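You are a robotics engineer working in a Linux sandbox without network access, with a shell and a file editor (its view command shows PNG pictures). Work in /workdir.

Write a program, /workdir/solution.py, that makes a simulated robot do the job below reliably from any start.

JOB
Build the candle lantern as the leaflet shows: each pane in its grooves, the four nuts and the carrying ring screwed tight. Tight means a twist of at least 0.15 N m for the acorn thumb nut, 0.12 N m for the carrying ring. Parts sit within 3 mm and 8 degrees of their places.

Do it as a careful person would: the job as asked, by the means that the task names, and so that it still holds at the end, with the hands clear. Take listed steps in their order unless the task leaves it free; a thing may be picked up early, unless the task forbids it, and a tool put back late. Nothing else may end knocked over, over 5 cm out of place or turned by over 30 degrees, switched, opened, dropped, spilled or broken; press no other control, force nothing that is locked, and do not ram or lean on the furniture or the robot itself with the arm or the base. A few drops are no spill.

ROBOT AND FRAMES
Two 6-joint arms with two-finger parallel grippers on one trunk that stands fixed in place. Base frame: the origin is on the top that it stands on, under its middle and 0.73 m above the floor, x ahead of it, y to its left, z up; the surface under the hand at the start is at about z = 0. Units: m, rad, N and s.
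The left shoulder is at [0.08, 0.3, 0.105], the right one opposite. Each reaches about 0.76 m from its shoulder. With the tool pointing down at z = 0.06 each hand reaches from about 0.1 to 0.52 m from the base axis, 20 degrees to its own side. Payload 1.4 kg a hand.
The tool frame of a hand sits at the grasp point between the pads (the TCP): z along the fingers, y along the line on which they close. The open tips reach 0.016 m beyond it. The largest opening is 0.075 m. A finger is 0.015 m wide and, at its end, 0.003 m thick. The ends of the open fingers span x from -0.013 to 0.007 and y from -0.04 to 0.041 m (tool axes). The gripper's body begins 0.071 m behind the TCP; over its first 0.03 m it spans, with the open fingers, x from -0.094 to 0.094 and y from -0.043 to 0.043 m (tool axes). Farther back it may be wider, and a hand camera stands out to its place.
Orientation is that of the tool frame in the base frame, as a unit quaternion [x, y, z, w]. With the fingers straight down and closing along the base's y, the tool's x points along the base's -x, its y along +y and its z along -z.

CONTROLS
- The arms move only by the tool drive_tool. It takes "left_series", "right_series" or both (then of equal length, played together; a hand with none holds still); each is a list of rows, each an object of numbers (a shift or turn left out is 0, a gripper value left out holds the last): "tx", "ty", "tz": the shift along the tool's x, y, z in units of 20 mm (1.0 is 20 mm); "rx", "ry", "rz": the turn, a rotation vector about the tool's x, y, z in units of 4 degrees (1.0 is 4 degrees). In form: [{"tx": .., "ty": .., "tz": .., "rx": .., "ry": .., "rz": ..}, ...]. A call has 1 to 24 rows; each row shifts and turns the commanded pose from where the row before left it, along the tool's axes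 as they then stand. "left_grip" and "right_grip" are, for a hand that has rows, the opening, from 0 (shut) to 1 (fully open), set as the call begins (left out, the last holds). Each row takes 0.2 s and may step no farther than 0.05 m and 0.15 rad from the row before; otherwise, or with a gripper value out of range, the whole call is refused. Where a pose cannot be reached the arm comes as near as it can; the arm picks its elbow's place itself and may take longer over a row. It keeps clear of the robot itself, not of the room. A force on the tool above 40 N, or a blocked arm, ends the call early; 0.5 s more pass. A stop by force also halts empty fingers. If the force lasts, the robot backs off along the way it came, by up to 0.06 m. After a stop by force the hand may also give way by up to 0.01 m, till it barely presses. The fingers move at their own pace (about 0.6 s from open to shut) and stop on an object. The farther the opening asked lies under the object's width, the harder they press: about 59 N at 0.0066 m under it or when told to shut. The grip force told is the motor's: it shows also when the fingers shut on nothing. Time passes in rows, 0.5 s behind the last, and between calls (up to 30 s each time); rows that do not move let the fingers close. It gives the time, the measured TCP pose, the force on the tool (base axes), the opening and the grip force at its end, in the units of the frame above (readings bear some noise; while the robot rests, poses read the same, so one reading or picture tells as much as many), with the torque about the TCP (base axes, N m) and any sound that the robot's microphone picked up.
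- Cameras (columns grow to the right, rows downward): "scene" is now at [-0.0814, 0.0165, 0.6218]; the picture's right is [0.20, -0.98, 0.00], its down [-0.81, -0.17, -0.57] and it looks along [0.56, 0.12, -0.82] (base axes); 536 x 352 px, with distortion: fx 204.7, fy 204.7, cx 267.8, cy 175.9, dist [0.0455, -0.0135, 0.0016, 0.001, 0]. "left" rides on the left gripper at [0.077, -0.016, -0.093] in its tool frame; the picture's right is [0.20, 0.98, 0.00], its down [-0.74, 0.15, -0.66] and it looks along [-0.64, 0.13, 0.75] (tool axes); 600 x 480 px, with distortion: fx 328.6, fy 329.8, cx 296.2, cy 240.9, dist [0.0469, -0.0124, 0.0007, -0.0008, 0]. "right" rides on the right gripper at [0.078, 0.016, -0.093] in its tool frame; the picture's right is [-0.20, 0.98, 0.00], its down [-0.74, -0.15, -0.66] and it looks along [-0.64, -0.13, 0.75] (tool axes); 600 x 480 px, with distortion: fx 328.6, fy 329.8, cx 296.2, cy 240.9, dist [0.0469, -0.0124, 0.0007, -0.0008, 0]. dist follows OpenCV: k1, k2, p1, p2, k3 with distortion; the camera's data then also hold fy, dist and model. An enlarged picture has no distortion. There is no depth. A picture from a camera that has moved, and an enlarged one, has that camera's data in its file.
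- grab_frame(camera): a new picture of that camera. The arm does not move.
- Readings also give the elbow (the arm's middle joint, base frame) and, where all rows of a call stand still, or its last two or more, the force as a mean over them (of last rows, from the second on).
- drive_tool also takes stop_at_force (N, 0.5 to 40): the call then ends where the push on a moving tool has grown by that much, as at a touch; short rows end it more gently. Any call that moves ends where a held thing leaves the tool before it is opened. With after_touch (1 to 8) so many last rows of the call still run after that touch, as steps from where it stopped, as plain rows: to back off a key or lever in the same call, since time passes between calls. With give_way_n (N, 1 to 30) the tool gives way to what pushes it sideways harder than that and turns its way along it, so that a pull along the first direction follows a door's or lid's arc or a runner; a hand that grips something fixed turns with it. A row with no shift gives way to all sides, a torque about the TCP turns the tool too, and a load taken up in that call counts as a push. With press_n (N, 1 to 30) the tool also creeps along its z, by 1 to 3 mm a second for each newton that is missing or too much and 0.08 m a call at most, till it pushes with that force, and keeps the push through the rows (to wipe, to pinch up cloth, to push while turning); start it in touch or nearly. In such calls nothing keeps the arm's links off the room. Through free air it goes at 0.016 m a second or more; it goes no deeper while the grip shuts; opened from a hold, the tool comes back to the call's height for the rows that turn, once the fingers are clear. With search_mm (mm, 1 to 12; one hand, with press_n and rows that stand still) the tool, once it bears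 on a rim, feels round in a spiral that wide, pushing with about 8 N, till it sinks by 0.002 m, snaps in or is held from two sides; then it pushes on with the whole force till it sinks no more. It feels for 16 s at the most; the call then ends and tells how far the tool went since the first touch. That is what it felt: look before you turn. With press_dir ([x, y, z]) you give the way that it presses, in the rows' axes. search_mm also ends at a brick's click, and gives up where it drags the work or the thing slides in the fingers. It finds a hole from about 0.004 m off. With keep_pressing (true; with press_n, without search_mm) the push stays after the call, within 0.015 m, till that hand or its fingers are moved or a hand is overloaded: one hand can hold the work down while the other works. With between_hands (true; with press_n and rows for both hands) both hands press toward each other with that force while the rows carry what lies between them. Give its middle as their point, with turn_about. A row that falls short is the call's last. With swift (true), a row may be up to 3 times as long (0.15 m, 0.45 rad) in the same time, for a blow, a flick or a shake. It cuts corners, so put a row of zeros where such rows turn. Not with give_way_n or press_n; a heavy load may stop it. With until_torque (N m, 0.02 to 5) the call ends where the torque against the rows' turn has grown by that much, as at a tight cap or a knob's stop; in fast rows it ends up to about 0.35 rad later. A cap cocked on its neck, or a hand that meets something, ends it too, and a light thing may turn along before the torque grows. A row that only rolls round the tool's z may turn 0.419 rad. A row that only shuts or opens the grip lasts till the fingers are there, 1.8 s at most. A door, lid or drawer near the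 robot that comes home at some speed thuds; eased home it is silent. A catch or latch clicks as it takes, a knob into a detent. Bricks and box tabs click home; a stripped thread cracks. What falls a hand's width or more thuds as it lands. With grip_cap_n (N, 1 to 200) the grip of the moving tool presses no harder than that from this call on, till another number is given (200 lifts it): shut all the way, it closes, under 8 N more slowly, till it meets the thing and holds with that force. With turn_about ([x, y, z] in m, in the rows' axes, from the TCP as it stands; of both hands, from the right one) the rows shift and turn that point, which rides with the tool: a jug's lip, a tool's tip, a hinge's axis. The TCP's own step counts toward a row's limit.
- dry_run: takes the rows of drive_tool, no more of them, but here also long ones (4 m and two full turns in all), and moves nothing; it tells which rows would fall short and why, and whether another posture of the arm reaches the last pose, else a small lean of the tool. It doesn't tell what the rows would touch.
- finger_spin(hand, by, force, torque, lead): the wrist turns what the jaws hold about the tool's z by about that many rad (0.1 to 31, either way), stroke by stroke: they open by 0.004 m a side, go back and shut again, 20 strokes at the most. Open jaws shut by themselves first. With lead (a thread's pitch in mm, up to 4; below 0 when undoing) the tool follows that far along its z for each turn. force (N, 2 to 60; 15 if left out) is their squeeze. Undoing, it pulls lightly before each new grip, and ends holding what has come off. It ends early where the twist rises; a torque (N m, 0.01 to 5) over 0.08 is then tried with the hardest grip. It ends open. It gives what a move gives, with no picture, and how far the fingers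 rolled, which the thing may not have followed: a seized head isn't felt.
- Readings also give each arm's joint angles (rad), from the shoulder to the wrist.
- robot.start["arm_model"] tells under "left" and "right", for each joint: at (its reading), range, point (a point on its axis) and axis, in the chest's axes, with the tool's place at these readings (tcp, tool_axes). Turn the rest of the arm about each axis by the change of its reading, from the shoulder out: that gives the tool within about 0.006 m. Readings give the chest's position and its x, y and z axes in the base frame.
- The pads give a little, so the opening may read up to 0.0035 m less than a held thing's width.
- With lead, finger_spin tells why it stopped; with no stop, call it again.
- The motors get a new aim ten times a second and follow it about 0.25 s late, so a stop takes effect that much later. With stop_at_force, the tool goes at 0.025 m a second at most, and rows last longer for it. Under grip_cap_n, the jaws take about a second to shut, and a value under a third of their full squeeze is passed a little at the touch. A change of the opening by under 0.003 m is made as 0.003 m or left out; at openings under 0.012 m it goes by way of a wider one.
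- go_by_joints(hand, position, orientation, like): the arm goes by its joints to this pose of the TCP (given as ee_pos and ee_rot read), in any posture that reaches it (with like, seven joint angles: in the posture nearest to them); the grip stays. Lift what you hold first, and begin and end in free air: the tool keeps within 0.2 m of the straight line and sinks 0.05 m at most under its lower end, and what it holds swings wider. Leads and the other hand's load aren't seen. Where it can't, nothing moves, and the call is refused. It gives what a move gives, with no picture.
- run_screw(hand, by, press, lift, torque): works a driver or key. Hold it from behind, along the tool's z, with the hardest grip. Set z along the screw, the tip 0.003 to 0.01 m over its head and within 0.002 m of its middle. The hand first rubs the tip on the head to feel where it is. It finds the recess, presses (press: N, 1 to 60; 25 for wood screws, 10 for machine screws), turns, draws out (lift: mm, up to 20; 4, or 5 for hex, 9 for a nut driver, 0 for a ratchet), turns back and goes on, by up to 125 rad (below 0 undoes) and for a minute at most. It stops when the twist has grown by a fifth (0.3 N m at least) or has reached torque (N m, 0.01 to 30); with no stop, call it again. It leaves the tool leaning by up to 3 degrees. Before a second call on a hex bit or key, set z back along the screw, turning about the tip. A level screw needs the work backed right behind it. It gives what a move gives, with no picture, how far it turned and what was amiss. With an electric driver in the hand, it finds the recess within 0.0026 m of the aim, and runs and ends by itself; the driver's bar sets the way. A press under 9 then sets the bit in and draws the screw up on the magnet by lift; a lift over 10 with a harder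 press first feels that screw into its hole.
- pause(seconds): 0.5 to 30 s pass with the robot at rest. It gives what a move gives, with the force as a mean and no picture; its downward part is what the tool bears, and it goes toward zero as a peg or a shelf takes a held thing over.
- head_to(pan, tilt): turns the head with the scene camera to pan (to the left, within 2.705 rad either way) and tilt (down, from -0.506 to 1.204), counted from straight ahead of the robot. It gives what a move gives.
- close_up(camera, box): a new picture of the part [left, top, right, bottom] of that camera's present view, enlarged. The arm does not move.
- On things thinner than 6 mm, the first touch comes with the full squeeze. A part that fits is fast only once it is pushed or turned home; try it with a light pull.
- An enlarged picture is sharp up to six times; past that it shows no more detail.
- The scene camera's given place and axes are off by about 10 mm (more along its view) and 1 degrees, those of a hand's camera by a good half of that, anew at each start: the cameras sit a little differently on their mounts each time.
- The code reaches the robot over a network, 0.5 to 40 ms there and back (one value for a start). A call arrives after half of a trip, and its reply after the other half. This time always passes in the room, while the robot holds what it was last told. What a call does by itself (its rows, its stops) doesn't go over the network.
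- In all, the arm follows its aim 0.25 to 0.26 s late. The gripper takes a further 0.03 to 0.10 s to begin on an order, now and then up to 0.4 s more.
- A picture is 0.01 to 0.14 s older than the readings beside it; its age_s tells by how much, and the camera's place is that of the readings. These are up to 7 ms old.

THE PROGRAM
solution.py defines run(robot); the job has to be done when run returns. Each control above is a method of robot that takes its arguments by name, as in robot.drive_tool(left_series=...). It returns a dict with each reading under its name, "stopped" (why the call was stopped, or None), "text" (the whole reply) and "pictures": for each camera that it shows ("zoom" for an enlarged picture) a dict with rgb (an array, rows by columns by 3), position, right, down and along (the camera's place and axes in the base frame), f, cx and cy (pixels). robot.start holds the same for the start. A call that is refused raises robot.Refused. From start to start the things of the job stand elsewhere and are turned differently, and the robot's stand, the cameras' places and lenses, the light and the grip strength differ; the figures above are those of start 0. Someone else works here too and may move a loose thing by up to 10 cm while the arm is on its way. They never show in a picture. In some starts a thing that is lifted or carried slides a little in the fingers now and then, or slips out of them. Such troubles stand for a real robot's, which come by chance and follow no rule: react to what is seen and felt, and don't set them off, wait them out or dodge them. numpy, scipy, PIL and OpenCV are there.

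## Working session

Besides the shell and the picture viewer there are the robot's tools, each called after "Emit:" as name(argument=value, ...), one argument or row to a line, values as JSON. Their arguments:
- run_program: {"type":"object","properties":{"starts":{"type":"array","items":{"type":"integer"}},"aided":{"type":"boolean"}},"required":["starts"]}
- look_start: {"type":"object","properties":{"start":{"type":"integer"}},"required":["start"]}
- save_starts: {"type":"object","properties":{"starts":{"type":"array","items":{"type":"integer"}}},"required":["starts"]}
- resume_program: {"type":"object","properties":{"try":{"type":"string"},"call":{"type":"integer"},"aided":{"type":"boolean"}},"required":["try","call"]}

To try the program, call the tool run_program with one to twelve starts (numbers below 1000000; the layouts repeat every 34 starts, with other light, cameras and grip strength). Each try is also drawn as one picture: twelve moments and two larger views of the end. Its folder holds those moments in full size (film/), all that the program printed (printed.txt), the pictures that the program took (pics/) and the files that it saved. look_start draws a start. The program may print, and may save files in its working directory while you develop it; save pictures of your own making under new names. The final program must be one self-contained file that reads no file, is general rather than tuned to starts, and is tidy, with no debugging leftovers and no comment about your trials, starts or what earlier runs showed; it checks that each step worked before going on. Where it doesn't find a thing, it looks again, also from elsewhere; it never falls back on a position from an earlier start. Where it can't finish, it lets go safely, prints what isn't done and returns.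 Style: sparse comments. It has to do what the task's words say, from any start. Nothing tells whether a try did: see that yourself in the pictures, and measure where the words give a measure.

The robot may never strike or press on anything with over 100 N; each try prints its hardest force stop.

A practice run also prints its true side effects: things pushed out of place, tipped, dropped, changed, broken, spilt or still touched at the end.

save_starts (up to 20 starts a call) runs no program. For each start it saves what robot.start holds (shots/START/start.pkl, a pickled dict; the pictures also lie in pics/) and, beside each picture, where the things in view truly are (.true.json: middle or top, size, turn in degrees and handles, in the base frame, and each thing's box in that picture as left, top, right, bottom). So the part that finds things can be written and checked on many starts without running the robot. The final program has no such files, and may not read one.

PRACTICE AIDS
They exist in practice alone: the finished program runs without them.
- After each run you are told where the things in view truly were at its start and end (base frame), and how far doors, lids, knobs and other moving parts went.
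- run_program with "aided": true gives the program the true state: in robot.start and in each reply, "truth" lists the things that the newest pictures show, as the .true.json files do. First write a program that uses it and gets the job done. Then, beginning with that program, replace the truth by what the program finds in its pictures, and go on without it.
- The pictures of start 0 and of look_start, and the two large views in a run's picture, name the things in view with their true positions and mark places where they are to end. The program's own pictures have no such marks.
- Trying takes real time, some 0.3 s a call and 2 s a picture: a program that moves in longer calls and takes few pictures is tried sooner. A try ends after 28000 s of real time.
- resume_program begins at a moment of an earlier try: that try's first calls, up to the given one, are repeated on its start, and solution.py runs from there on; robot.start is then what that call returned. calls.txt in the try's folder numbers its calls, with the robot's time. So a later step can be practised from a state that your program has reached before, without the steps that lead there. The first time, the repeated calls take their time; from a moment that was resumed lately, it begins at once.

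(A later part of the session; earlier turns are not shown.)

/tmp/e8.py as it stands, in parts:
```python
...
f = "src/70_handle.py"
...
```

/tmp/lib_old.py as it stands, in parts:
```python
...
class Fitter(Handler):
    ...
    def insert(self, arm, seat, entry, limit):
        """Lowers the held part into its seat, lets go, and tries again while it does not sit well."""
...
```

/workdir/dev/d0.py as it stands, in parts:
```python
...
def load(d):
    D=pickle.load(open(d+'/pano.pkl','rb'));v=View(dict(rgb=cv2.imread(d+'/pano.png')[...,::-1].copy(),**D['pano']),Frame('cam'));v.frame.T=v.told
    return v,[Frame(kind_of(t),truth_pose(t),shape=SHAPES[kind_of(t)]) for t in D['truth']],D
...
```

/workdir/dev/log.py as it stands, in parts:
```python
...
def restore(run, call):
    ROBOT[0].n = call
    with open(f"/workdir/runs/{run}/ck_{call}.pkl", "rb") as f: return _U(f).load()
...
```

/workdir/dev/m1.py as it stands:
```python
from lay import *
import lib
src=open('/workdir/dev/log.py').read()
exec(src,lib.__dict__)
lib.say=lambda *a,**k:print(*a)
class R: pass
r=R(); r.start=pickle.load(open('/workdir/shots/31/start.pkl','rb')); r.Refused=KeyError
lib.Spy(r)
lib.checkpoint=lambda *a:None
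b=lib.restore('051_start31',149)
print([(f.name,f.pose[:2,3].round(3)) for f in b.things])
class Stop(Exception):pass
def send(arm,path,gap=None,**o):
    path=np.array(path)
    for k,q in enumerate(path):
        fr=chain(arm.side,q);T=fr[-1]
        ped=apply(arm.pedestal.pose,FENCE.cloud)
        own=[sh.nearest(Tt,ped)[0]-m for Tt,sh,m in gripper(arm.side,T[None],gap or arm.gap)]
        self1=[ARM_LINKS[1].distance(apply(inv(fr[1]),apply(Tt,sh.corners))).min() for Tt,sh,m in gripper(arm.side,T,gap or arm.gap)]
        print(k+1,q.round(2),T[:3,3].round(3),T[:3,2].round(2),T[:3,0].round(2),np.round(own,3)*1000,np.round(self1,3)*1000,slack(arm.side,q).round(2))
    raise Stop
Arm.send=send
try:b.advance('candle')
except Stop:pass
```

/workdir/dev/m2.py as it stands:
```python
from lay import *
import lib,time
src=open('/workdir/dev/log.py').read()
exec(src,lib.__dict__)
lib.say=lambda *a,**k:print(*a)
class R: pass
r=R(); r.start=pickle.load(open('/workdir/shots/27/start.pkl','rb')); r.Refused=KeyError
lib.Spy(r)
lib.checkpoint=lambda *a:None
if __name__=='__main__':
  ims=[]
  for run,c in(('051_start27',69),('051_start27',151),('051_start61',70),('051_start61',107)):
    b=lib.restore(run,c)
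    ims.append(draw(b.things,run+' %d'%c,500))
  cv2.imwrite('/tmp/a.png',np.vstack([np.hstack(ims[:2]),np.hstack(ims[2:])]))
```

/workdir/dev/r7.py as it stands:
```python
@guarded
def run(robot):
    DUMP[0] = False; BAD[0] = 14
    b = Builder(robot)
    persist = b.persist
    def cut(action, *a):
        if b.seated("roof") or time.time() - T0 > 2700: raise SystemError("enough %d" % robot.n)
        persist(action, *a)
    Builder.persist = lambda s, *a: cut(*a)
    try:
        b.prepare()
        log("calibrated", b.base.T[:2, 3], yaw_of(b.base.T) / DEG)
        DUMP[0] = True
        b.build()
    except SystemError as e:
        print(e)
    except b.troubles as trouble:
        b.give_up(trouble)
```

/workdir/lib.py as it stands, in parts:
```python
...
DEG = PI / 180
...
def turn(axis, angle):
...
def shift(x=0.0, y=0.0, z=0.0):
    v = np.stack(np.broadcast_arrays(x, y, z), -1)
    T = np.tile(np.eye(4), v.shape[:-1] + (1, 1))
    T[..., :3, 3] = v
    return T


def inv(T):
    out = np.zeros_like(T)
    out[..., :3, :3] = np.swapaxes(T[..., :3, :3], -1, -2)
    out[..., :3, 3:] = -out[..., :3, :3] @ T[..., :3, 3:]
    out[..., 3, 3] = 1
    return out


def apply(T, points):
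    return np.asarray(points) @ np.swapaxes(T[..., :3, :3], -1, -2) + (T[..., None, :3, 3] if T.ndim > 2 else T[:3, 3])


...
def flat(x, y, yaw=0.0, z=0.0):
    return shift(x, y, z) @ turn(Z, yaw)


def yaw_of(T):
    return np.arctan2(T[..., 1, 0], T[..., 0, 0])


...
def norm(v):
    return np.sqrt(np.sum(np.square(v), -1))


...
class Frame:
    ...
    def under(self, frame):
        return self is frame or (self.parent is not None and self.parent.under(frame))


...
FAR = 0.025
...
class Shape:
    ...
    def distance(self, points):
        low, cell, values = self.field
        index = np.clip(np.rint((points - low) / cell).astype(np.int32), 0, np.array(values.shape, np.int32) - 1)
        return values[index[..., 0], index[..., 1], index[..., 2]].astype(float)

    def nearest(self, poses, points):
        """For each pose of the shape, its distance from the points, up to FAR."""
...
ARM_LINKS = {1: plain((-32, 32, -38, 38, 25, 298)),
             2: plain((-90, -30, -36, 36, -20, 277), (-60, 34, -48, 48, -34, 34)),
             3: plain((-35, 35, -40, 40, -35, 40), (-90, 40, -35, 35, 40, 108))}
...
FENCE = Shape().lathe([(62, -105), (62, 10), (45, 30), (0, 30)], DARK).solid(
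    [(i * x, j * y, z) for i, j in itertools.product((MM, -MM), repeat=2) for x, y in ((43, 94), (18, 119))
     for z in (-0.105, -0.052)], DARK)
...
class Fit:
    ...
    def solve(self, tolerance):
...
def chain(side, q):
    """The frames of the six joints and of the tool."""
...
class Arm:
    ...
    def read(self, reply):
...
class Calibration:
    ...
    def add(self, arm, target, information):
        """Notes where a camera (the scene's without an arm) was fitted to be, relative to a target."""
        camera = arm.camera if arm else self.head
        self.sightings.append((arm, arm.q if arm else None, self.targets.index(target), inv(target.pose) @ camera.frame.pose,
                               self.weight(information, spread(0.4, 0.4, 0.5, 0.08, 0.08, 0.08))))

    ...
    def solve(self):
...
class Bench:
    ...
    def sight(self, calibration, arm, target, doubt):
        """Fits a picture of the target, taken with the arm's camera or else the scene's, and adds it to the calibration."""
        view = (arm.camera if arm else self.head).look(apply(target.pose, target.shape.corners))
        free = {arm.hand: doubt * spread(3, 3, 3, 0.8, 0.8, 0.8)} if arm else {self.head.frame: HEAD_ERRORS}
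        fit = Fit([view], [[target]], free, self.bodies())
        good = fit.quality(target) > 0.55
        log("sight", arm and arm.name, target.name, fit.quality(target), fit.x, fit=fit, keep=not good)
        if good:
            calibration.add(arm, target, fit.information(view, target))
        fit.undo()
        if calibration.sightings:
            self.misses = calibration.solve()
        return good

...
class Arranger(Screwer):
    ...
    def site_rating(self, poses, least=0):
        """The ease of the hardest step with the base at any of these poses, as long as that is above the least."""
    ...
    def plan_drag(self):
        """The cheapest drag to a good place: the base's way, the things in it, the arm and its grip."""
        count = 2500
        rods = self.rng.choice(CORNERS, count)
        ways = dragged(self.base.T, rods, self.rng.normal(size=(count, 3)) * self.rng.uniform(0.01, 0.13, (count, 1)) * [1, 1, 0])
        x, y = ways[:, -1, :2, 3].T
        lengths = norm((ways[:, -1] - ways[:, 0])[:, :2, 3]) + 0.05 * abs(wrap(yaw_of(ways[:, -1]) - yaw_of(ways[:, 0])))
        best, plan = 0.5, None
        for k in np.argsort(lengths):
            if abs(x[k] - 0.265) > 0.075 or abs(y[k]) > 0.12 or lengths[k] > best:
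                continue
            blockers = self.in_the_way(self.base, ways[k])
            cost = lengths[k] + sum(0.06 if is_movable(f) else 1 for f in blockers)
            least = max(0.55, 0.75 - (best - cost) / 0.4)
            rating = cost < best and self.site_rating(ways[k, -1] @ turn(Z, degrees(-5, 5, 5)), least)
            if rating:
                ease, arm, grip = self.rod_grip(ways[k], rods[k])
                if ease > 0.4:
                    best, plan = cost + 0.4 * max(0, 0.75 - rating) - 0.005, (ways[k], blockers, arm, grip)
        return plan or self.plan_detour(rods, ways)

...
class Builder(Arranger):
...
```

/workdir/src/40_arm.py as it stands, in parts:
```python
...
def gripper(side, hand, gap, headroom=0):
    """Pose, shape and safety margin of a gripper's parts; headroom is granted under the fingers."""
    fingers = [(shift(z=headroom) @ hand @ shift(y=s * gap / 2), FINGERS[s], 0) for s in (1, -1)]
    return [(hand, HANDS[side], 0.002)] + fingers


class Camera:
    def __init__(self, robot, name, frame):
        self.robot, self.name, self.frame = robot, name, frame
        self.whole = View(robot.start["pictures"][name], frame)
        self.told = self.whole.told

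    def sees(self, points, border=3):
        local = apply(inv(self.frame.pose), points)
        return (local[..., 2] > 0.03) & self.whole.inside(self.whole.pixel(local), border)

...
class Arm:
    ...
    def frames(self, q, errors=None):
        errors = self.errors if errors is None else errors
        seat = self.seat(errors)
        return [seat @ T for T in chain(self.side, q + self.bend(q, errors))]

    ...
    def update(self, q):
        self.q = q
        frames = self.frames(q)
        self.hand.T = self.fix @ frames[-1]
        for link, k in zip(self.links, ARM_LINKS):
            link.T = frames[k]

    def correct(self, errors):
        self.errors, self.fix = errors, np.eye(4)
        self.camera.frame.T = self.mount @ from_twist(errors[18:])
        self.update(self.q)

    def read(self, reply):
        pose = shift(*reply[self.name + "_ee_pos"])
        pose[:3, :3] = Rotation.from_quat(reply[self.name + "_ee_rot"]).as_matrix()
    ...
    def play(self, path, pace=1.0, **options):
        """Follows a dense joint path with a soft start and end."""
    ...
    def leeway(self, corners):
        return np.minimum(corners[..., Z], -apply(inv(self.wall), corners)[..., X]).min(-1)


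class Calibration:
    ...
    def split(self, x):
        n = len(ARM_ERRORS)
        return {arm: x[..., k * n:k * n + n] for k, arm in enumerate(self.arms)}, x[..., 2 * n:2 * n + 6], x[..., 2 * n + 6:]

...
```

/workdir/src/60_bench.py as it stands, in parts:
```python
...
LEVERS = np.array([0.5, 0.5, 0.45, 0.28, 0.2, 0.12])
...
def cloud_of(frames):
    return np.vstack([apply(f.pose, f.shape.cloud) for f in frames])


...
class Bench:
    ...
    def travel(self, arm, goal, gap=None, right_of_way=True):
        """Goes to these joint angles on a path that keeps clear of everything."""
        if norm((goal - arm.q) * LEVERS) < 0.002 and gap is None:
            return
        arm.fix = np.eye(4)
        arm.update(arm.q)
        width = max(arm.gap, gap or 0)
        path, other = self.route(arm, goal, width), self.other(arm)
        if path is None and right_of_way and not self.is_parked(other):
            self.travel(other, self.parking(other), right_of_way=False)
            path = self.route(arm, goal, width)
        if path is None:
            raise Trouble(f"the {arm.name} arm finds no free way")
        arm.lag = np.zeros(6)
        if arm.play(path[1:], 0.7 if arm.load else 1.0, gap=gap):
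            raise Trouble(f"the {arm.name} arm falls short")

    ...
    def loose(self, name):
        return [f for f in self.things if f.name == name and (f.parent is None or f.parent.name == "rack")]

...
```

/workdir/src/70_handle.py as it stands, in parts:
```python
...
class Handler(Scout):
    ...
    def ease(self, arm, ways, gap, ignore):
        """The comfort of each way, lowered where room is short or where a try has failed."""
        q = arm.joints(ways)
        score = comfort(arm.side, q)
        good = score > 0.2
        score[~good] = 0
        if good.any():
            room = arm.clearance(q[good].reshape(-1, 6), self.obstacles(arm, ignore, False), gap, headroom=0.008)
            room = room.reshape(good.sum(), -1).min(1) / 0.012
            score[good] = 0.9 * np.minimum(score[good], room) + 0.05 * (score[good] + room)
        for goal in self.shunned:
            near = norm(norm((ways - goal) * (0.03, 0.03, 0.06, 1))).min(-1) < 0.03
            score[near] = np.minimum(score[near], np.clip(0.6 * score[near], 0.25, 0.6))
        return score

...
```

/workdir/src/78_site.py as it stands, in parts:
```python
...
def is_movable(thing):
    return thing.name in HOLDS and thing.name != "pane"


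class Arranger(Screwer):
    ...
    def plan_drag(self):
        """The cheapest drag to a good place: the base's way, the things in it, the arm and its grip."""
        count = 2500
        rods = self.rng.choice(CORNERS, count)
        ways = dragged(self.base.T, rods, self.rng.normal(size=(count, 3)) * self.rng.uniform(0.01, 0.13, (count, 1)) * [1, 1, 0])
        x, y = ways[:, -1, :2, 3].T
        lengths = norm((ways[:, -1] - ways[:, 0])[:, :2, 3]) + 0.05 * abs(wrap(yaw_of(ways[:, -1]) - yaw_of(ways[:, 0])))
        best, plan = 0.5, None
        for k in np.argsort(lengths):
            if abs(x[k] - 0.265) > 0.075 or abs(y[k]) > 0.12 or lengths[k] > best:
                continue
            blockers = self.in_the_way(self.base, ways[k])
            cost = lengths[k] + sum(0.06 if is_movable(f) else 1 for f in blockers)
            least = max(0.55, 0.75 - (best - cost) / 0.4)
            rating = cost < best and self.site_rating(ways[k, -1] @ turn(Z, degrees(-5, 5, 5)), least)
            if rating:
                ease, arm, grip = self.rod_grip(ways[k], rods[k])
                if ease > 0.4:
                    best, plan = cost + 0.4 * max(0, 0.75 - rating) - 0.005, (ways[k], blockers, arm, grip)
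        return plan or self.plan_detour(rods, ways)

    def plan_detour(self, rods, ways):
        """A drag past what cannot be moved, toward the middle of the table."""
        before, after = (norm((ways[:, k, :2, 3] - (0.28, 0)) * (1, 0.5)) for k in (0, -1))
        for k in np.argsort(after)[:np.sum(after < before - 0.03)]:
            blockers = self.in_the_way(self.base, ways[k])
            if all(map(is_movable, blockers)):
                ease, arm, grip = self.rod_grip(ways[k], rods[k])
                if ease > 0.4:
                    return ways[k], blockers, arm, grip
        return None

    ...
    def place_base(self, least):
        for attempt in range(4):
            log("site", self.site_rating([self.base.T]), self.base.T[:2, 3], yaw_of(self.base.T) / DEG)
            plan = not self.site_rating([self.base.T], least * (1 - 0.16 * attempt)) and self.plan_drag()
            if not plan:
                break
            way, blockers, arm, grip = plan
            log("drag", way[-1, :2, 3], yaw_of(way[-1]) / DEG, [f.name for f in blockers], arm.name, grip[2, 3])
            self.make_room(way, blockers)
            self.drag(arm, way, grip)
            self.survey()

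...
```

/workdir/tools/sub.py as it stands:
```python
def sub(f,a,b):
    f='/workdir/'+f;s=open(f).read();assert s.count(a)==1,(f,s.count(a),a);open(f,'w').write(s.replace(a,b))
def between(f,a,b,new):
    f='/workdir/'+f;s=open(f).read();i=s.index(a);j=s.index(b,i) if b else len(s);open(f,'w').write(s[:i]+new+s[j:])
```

```bash
cd /workdir; cat > /tmp/e.py <<'E'
import sys;sys.path.insert(0,'/workdir/tools')
from sub import *
sub('src/40_arm.py','''        frames = self.frames(q)
        ends = gripper(self.side, frames[-1], self.gap if gap is None else gap, headroom)
        if load is not None:
            ends.append((frames[-1] @ load[1], load[0], 0))
        with_pedestal = np.r_[points, apply(self.pedestal.pose, FENCE.cloud)]
        room = [shape.nearest(frames[k], points) - 0.008 for k, shape in ARM_LINKS.items()]
        room = [np.min(room, 0) * FAR / (FAR - 0.008)]
        for T, shape, margin in ends:
            corners = apply(T, shape.corners)
            room += [shape.nearest(T, with_pedestal) - margin, self.leeway(corners) - margin,
                     ARM_LINKS[1].distance(apply(inv(frames[1]), corners)).min(1) * 1.1 - 0.002]
''','''        frames, gap, fence = self.frames(q), self.gap if gap is None else gap, apply(self.pedestal.pose, FENCE.cloud)
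        ends = gripper(self.side, frames[-1], gap, headroom)
        if load is not None:
            ends.append((frames[-1] @ load[1], load[0], 0))
        room = [shape.nearest(frames[k], points) - 0.008 for k, shape in ARM_LINKS.items()]
        room = [np.min(room, 0) * FAR / (FAR - 0.008)]
        for T, shape, margin in ends:
            room += [shape.nearest(T, np.r_[points, fence]) - margin, self.leeway(apply(T, shape.corners)) - margin,
                     from_upper_arm(frames, T, shape)]
        # The controller keeps the hand off the arm by its own readings.
        told = chain(self.side, q)
        room.append(from_upper_arm(told, told[-1], self.hand.shape))
''')
sub('src/40_arm.py','''class Camera:
''','''def from_upper_arm(frames, pose, shape):
    return 1.1 * ARM_LINKS[1].distance(apply(inv(frames[1]) @ pose, shape.corners)).min(1) - 0.002


class Camera:
''')
sub('src/60_bench.py','''        if arm.play(path[1:], 0.7 if arm.load else 1.0, gap=gap):
''','''        if arm.play(path[1:], 0.7 if arm.load else 1.0, gap=gap) and norm((goal - arm.q) * LEVERS) > 0.03:
''')
sub('src/70_handle.py','''np.minimum(score[near], np.clip(0.6 * score[near], 0.25, 0.6))''','''np.minimum(score[near], np.minimum(0.11 + 0.5 * score[near], 0.6))''')
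E
python3 /tmp/e.py; ./build.sh dev/log.py dev/r7.py; python3 dev/m1.py | tail -9
cat > dev/m3.py <<'E'
from m2 import *
for run,c in(('051_start61',107),):
    b=lib.restore(run,c);T0=b.base.T
    print('gap',b.base.shape.nearest(T0[None],cloud_of(b.loose('rack'))))
    b.things=[f for f in b.things if f.name!='nut']
    for y in(.1,.13,.16,.19):
        row=[]
        for x in(.26,.30,.34):
            rs=[]
            for yaw in range(0,90,15):
                b.base.T=flat(x,y,yaw*DEG);rs.append(b.site_rating([b.base.T],0.2))
            row.append(np.round(rs,2))
        print(y,*row)
E
time python3 dev/m3.py
```

```text
12 [ 1.01 -0.39  1.82  1.23  0.01 -0.24] [0.19 0.49 0.21] [ 0.25  0.39 -0.88] [-0.26 -0.85 -0.45] [23. 25. 25.] [25. 25. 25.] 0.31
13 [ 0.86 -0.47  1.89  1.27  0.01 -0.27] [0.2  0.45 0.2 ] [ 0.29  0.33 -0.9 ] [-0.36 -0.83 -0.42] [23. 25. 25.] [25. 25. 25.] 0.27
14 [ 0.71 -0.55  1.97  1.31  0.01 -0.3 ] [0.2  0.4  0.19] [ 0.31  0.26 -0.91] [-0.47 -0.79 -0.39] [23. 25. 25.] [25. 25. 25.] 0.23
15 [ 0.55 -0.64  2.04  1.36  0.01 -0.33] [0.19 0.36 0.18] [ 0.32  0.19 -0.93] [-0.58 -0.74 -0.35] [23. 25. 25.] [25. 25. 25.] 0.18
16 [ 0.39 -0.73  2.12  1.4   0.01 -0.36] [0.17 0.33 0.17] [ 0.32  0.13 -0.94] [-0.67 -0.67 -0.32] [23. 25. 25.] [25. 25. 25.] 0.12
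17 [ 0.28 -0.77  2.2   1.42  0.   -0.38] [0.16 0.31 0.15] [ 0.27  0.08 -0.96] [-0.76 -0.6  -0.26] [23. 19. 25.] [16. 25. 25.] 0.08
18 [ 0.23 -0.71  2.26  1.42 -0.01 -0.36] [0.15 0.31 0.13] [ 0.16  0.05 -0.98] [-0.82 -0.55 -0.17] [23. 11. 25.] [12. 25. 25.] 0.12
19 [ 0.19 -0.67  2.31  1.41 -0.03 -0.34] [0.14 0.3  0.11] [ 0.08  0.04 -1.  ] [-0.86 -0.5  -0.09] [23.  6. 19.] [ 9. 25. 25.] 0.12
20 [ 0.17 -0.65  2.34  1.41 -0.03 -0.33] [0.14 0.3  0.1 ] [ 0.04  0.04 -1.  ] [-0.88 -0.48 -0.05] [23.  3. 16.] [ 7. 25. 25.] 0.12
gap [0.]
0.1 [0.   0.   0.88 0.71 0.5  0.56] [0.68 0.51 0.87 1.   0.9  0.87] [0.   0.4  0.59 1.   1.   0.97]
0.13 [0.   0.   0.   0.59 0.42 0.  ] [0.   0.4  0.   0.91 0.73 0.62] [0.   0.   0.   0.81 1.   0.35]
0.16 [0.   0.   0.   0.47 0.   0.  ] [0.   0.   0.   0.   0.64 0.47] [0.   0.   0.51 0.   0.57 0.  ]
0.19 [0 0 0 0 0 0] [0 0 0 0 0 0] [0.   0.   0.38 0.   0.   0.  ]
real	0m2.686s
user	0m2.542s
sys	0m0.139s
```

```bash
cd /workdir; cat > /tmp/e.py <<'E'
import sys;sys.path.insert(0,'/workdir/tools')
from sub import *
sub('src/78_site.py','abs(y[k]) > 0.12 or','abs(y[k]) > 0.16 or')
sub('src/78_site.py','''        before, after = (norm((ways[:, k, :2, 3] - (0.28, 0)) * (1, 0.5)) for k in (0, -1))
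        for k in np.argsort(after)[:np.sum(after < before - 0.03)]:
''','''        fixed = cloud_of([f for f in self.things if not (is_movable(f) or f.under(self.base))] + [self.mast])
        before, after = (norm((ends[:, :2, 3] - (0.3, 0)) * (1, 0.5)) + np.maximum(0.022 - self.base.shape.nearest(ends, fixed), 0)
                         for ends in (ways[:1, 0], ways[:, -1]))
        for k in np.argsort(after)[:np.sum(after < before - 0.01)]:
''')
sub('src/78_site.py','''        for attempt in range(4):
            log("site", self.site_rating([self.base.T]), self.base.T[:2, 3], yaw_of(self.base.T) / DEG)
            plan = not self.site_rating([self.base.T], least * (1 - 0.16 * attempt)) and self.plan_drag()
''','''        for share in (1, 0.85, 0.7, 0.55, 0.5):
            log("site", self.site_rating([self.base.T]), self.base.T[:2, 3], yaw_of(self.base.T) / DEG)
            plan = not self.site_rating([self.base.T], max(least * share, 0.22)) and self.plan_drag()
''')
sub('src/40_arm.py','''        # The controller keeps the hand off the arm by its own readings.
        told = chain(self.side, q)
        room.append(from_upper_arm(told, told[-1], self.hand.shape))
''','''        # The controller keeps the hand off the robot by its own readings.
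        told = chain(self.side, q)
        room += [from_upper_arm(told, told[-1], self.hand.shape)]
        room += [shape.nearest(T, fence) for T, shape, _ in gripper(self.side, told[-1], gap)[1:]]
''')
E
python3 /tmp/e.py; ./build.sh dev/log.py dev/r7.py; python3 dev/m1.py | tail -4
cat > dev/m4.py <<'E'
from m2 import *
import sys
out=[]
def log(*a,**k):
    if a[0]=='site':out.append('site%.2f(%d,%d,%d)'%(a[1],a[2][0]*1000,a[2][1]*1000,a[3]%90))
    if a[0]=='drag':out.append('->(%d,%d,%d)%s'%(a[1][0]*1000,a[1][1]*1000,a[2]%90,''.join(n[:2] for n in a[3])))
lib.log=log
def drag(b,arm,way,grip):
    fixed=cloud_of(b.loose('rack'))
    for _ in range(50):
        T=shift(*b.rng.normal(size=2)*.011)@way[-1]@turn(Z,b.rng.normal()*6*DEG)
        if b.base.shape.nearest(T[None],fixed)[0]>-.001:break
    b.base.T=T
def room(b,way,blockers=()):b.things=[f for f in b.things if f not in blockers]
Builder.drag=drag;Builder.make_room=room;Builder.survey=lambda b:0
for run,c in [x.split(':') for x in sys.argv[1:]]:
  for seed in range(6):
    b=lib.restore('051_start'+run,int(c));b.rng=np.random.default_rng(seed);out.clear();t=time.process_time()
    b.place_base(.5);print(run,c,*out,'%.0fs'%(time.process_time()-t),flush=True)
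E
(python3 dev/m4.py 27:69 27:151 > /tmp/f1.txt 2>&1 & python3 dev/m4.py 61:70 61:107 > /tmp/f2.txt 2>&1; wait); cat /tmp/f1.txt /tmp/f2.txt
```

```text
17 [ 0.3  -0.74  2.19  1.41 -0.   -0.37] [0.16 0.32 0.15] [ 0.26  0.08 -0.96] [-0.75 -0.61 -0.26] [23. 23. 25.] [14. 25. 25.] 0.11
18 [ 0.24 -0.7   2.26  1.41 -0.02 -0.35] [0.15 0.31 0.12] [ 0.16  0.05 -0.99] [-0.82 -0.55 -0.16] [23. 14. 25.] [12. 25. 25.] 0.12
19 [ 0.19 -0.67  2.31  1.41 -0.03 -0.34] [0.14 0.31 0.11] [ 0.08  0.04 -1.  ] [-0.86 -0.5  -0.09] [23.  6. 19.] [ 9. 25. 25.] 0.12
20 [ 0.17 -0.65  2.34  1.41 -0.03 -0.33] [0.14 0.3  0.1 ] [ 0.04  0.04 -1.  ] [-0.88 -0.48 -0.05] [23.  3. 16.] [ 7. 25. 25.] 0.12
27 69 site0.00(85,122,26) ->(290,182,41)nu site0.00(277,191,26) ->(308,151,52)nu site0.91(320,148,60) 2s
27 69 site0.00(85,122,26) ->(244,199,71)nu site0.00(227,197,73) ->(287,135,43)nu site0.61(258,142,41) 1s
27 69 site0.00(85,122,26) ->(332,214,61)rinu site0.00(335,197,59) ->(339,139,53) site1.00(341,130,60) 1s
27 69 site0.00(85,122,26) ->(229,183,27)nu site0.00(225,175,32) ->(332,149,58) site0.78(319,154,66) 2s
27 69 site0.00(85,122,26) ->(242,201,33)nu site0.00(256,193,36) ->(308,126,68)nu site0.62(295,125,67) 2s
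27 69 site0.00(85,122,26) ->(284,206,66)nu site0.00(285,219,55) ->(304,143,48)nu site0.95(319,151,52) 1s
27 151 site0.00(199,143,27) ->(305,164,70)nu site0.62(292,174,54) 2s
27 151 site0.00(199,143,27) ->(286,159,75) site0.00(268,157,77) ->(300,157,55) site0.38(270,164,53) 5s
27 151 site0.00(199,143,27) ->(289,166,76) site0.44(292,149,74) ->(312,157,58) site0.75(314,148,64) 5s
27 151 site0.00(199,143,27) ->(275,158,78) site0.00(271,151,83) ->(305,159,58) site0.47(292,164,65) 5s
27 151 site0.00(199,143,27) ->(296,159,71)nu site0.59(310,152,74) 2s
27 151 site0.00(199,143,27) ->(282,156,75) site0.41(282,169,65) ->(301,158,53) site0.82(316,166,57) 4s
61 70 site0.00(85,116,27) ->(291,176,41)nu site0.00(277,185,26) ->(312,150,54) site0.93(324,147,62) 2s
61 70 site0.00(85,116,27) ->(244,193,71)nu site0.00(227,192,73) ->(287,129,43) site0.62(258,136,42) 1s
61 70 site0.00(85,116,27) ->(332,208,61)rinu site0.00(335,191,59) ->(335,137,51) site1.00(337,128,58) 2s
61 70 site0.00(85,116,27) ->(230,176,27)nu site0.00(226,169,32) ->(296,166,79) site0.00(283,171,86) ->(314,144,57) site0.68(330,159,62) 3s
61 70 site0.00(85,116,27) ->(242,195,33)nu site0.00(257,187,36) ->(323,158,59) site0.80(309,157,58) 2s
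61 70 site0.00(85,116,27) ->(284,201,66)nu site0.00(285,214,55) ->(304,138,48) site1.00(319,145,52) 2s
61 107 site0.00(226,160,35) ->(328,131,3)nu site0.46(315,140,78) 2s
61 107 site0.00(226,160,35) ->(304,158,87) site0.00(287,156,89) ->(316,141,67)nu site0.48(287,147,65) 5s
61 107 site0.00(226,160,35) ->(331,109,1)nu site0.46(333,92,0) ->(321,112,72) site0.97(323,102,79) 4s
61 107 site0.00(226,160,35) ->(305,144,85)nu site0.00(301,136,0) ->(324,122,72) site0.75(312,127,79) 4s
61 107 site0.00(226,160,35) ->(313,133,87)nu site0.00(327,126,0) ->(326,99,76) site0.98(313,98,76) 5s
61 107 site0.00(226,160,35) ->(319,122,88)nu site0.44(320,136,78) 2s
```

```bash
cd /workdir; cat > /tmp/e.py <<'E'
import sys;sys.path.insert(0,'/workdir/tools')
from sub import *
sub('src/78_site.py','''        best, plan = 0.5, None
        for k in np.argsort(lengths):
''','''        lengths += 3 * np.maximum(abs(y) - 0.12, 0)
        best, plan = 0.5, None
        for k in np.argsort(lengths):
''')
E
python3 /tmp/e.py; ./build.sh dev/log.py dev/r7.py; cat build.sh dev/r7.py
(python3 dev/m4.py 27:69 27:151 > /tmp/f1.txt 2>&1 & python3 dev/m4.py 61:70 61:107 > /tmp/f2.txt 2>&1; wait); cat /tmp/f1.txt /tmp/f2.txt | awk '{print $1,$2,NF,$(NF-1),$NF}' | tr '\n' ';'
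cat > tools/strip.py <<'E'
"""src -> final.py without the development log; reports names that are left unused."""
import ast,re,collections,builtins
text=open('/workdir/lib.py').read();lines=text.split('\n');drop=set()
for n in ast.walk(ast.parse(text)):
    if isinstance(n,ast.Expr) and isinstance(n.value,ast.Call) and getattr(n.value.func,'id','')=='log':drop|=set(range(n.lineno-1,n.end_lineno))
text='\n'.join(l for k,l in enumerate(lines) if k not in drop)
text=text.replace('self.misses = calibration.solve()','calibration.solve()')
exec(open('/workdir/tools/strip_edits.py').read())
open('/workdir/final.py','w').write(text)
tree=ast.parse(text);loads=collections.Counter()
for n in ast.walk(tree):
    if isinstance(n,ast.Name) and isinstance(n.ctx,ast.Load):loads[n.id]+=1
    if isinstance(n,ast.Attribute) and isinstance(n.ctx,ast.Load):loads[n.attr]+=1
    if isinstance(n,ast.AugAssign) and isinstance(n.target,ast.Attribute):pass
defined=set(dir(builtins))
for n in ast.walk(tree):
    if isinstance(n,(ast.FunctionDef,ast.ClassDef)):
        defined.add(n.name)
        if not loads[n.name] and not n.name.startswith('__') and n.name!='run':print('unused def',n.name)
    if isinstance(n,ast.Name) and isinstance(n.ctx,ast.Store):
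        defined.add(n.id)
    if isinstance(n,ast.arg):defined.add(n.arg)
    if isinstance(n,ast.ExceptHandler) and n.name:defined.add(n.name)
    if isinstance(n,ast.alias):
        defined.add(n.asname or n.name)
        if not loads[n.asname or n.name]:print('unused import',n.name)
    if isinstance(n,ast.Attribute) and isinstance(n.ctx,ast.Store) and not loads[n.attr]:print('unused attr',n.attr,n.lineno)
for n in tree.body:
    if isinstance(n,ast.Assign):
        for m in ast.walk(n):
            if isinstance(m,ast.Name) and isinstance(m.ctx,ast.Store) and not loads[m.id] and m.id!='_':print('unused global',m.id)
for f in ast.walk(tree):
    if isinstance(f,ast.FunctionDef):
        L={m.id for m in ast.walk(f) if isinstance(m,ast.Name) and isinstance(m.ctx,ast.Load)}
        for m in ast.walk(f):
            if isinstance(m,ast.Name) and isinstance(m.ctx,ast.Store) and m.id not in L and m.id!='_':print('unused local',f.name,m.id,m.lineno)
            if isinstance(m,ast.arg) and m.arg not in L and m.arg!='self':print('unused arg',f.name,m.arg)
for n in ast.walk(tree):
    if isinstance(n,ast.Name) and n.id not in defined:print('undefined',n.id,n.lineno)
print(len(text.split('\n')),'lines; longest',max(map(len,text.split('\n'))),'; over 130:',sum(len(l)>130 for l in text.split('\n')))
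E
touch tools/strip_edits.py; python3 tools/strip.py
```

```text
#!/bin/bash
cd /workdir; python3 - "$@" <<'PY'
import sys,glob
t='\n\n'.join(open(f).read().rstrip('\n')+'\n' for f in sorted(glob.glob('src/*.py')))
open('lib.py','w').write(t)
open('solution.py','w').write(t+''.join('\n\n'+open(f).read() for f in sys.argv[1:]))
PY
python3 -m py_compile solution.py
@guarded
def run(robot):
    DUMP[0] = False; BAD[0] = 14
    b = Builder(robot)
    persist = b.persist
    def cut(action, *a):
        if b.seated("roof") or time.time() - T0 > 2700: raise SystemError("enough %d" % robot.n)
        persist(action, *a)
    Builder.persist = lambda s, *a: cut(*a)
    try:
        b.prepare()
        log("calibrated", b.base.T[:2, 3], yaw_of(b.base.T) / DEG)
        DUMP[0] = True
        b.build()
    except SystemError as e:
        print(e)
    except b.troubles as trouble:
        b.give_up(trouble)
27 69 8 site0.96(307,116,55) 2s;27 69 8 site0.89(294,123,40) 1s;27 69 8 site1.00(341,130,60) 1s;27 69 8 site0.78(319,154,66) 2s;27 69 8 site0.62(295,125,67) 2s;27 69 8 site1.00(320,129,56) 1s;27 151 6 site0.62(292,174,54) 2s;27 151 8 site0.89(288,129,44) 4s;27 151 8 site0.93(320,121,68) 5s;27 151 8 site0.54(298,142,68) 5s;27 151 6 site0.59(310,152,74) 2s;27 151 8 site1.00(321,151,56) 4s;61 70 8 site0.98(294,116,48) 1s;61 70 8 site0.68(262,117,43) 1s;61 70 8 site1.00(340,111,58) 1s;61 70 10 site0.94(309,135,54) 2s;61 70 8 site0.60(288,118,64) 1s;61 70 8 site0.92(307,127,55) 1s;61 107 6 site0.46(315,140,78) 2s;61 107 8 site0.62(283,128,55) 4s;61 107 8 site0.97(323,102,79) 4s;61 107 8 site0.78(313,126,78) 3s;61 107 8 site0.98(313,98,76) 4s;61 107 6 site0.44(320,136,78) 2s;unused def on_level
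unused global HOOP_RADIUS
unused local settle attempt 949
unused local line_up attempt 2196
unused local put_home attempt 2306
unused local stroke before 2363
2814 lines; longest 142 ; over 130: 10
```

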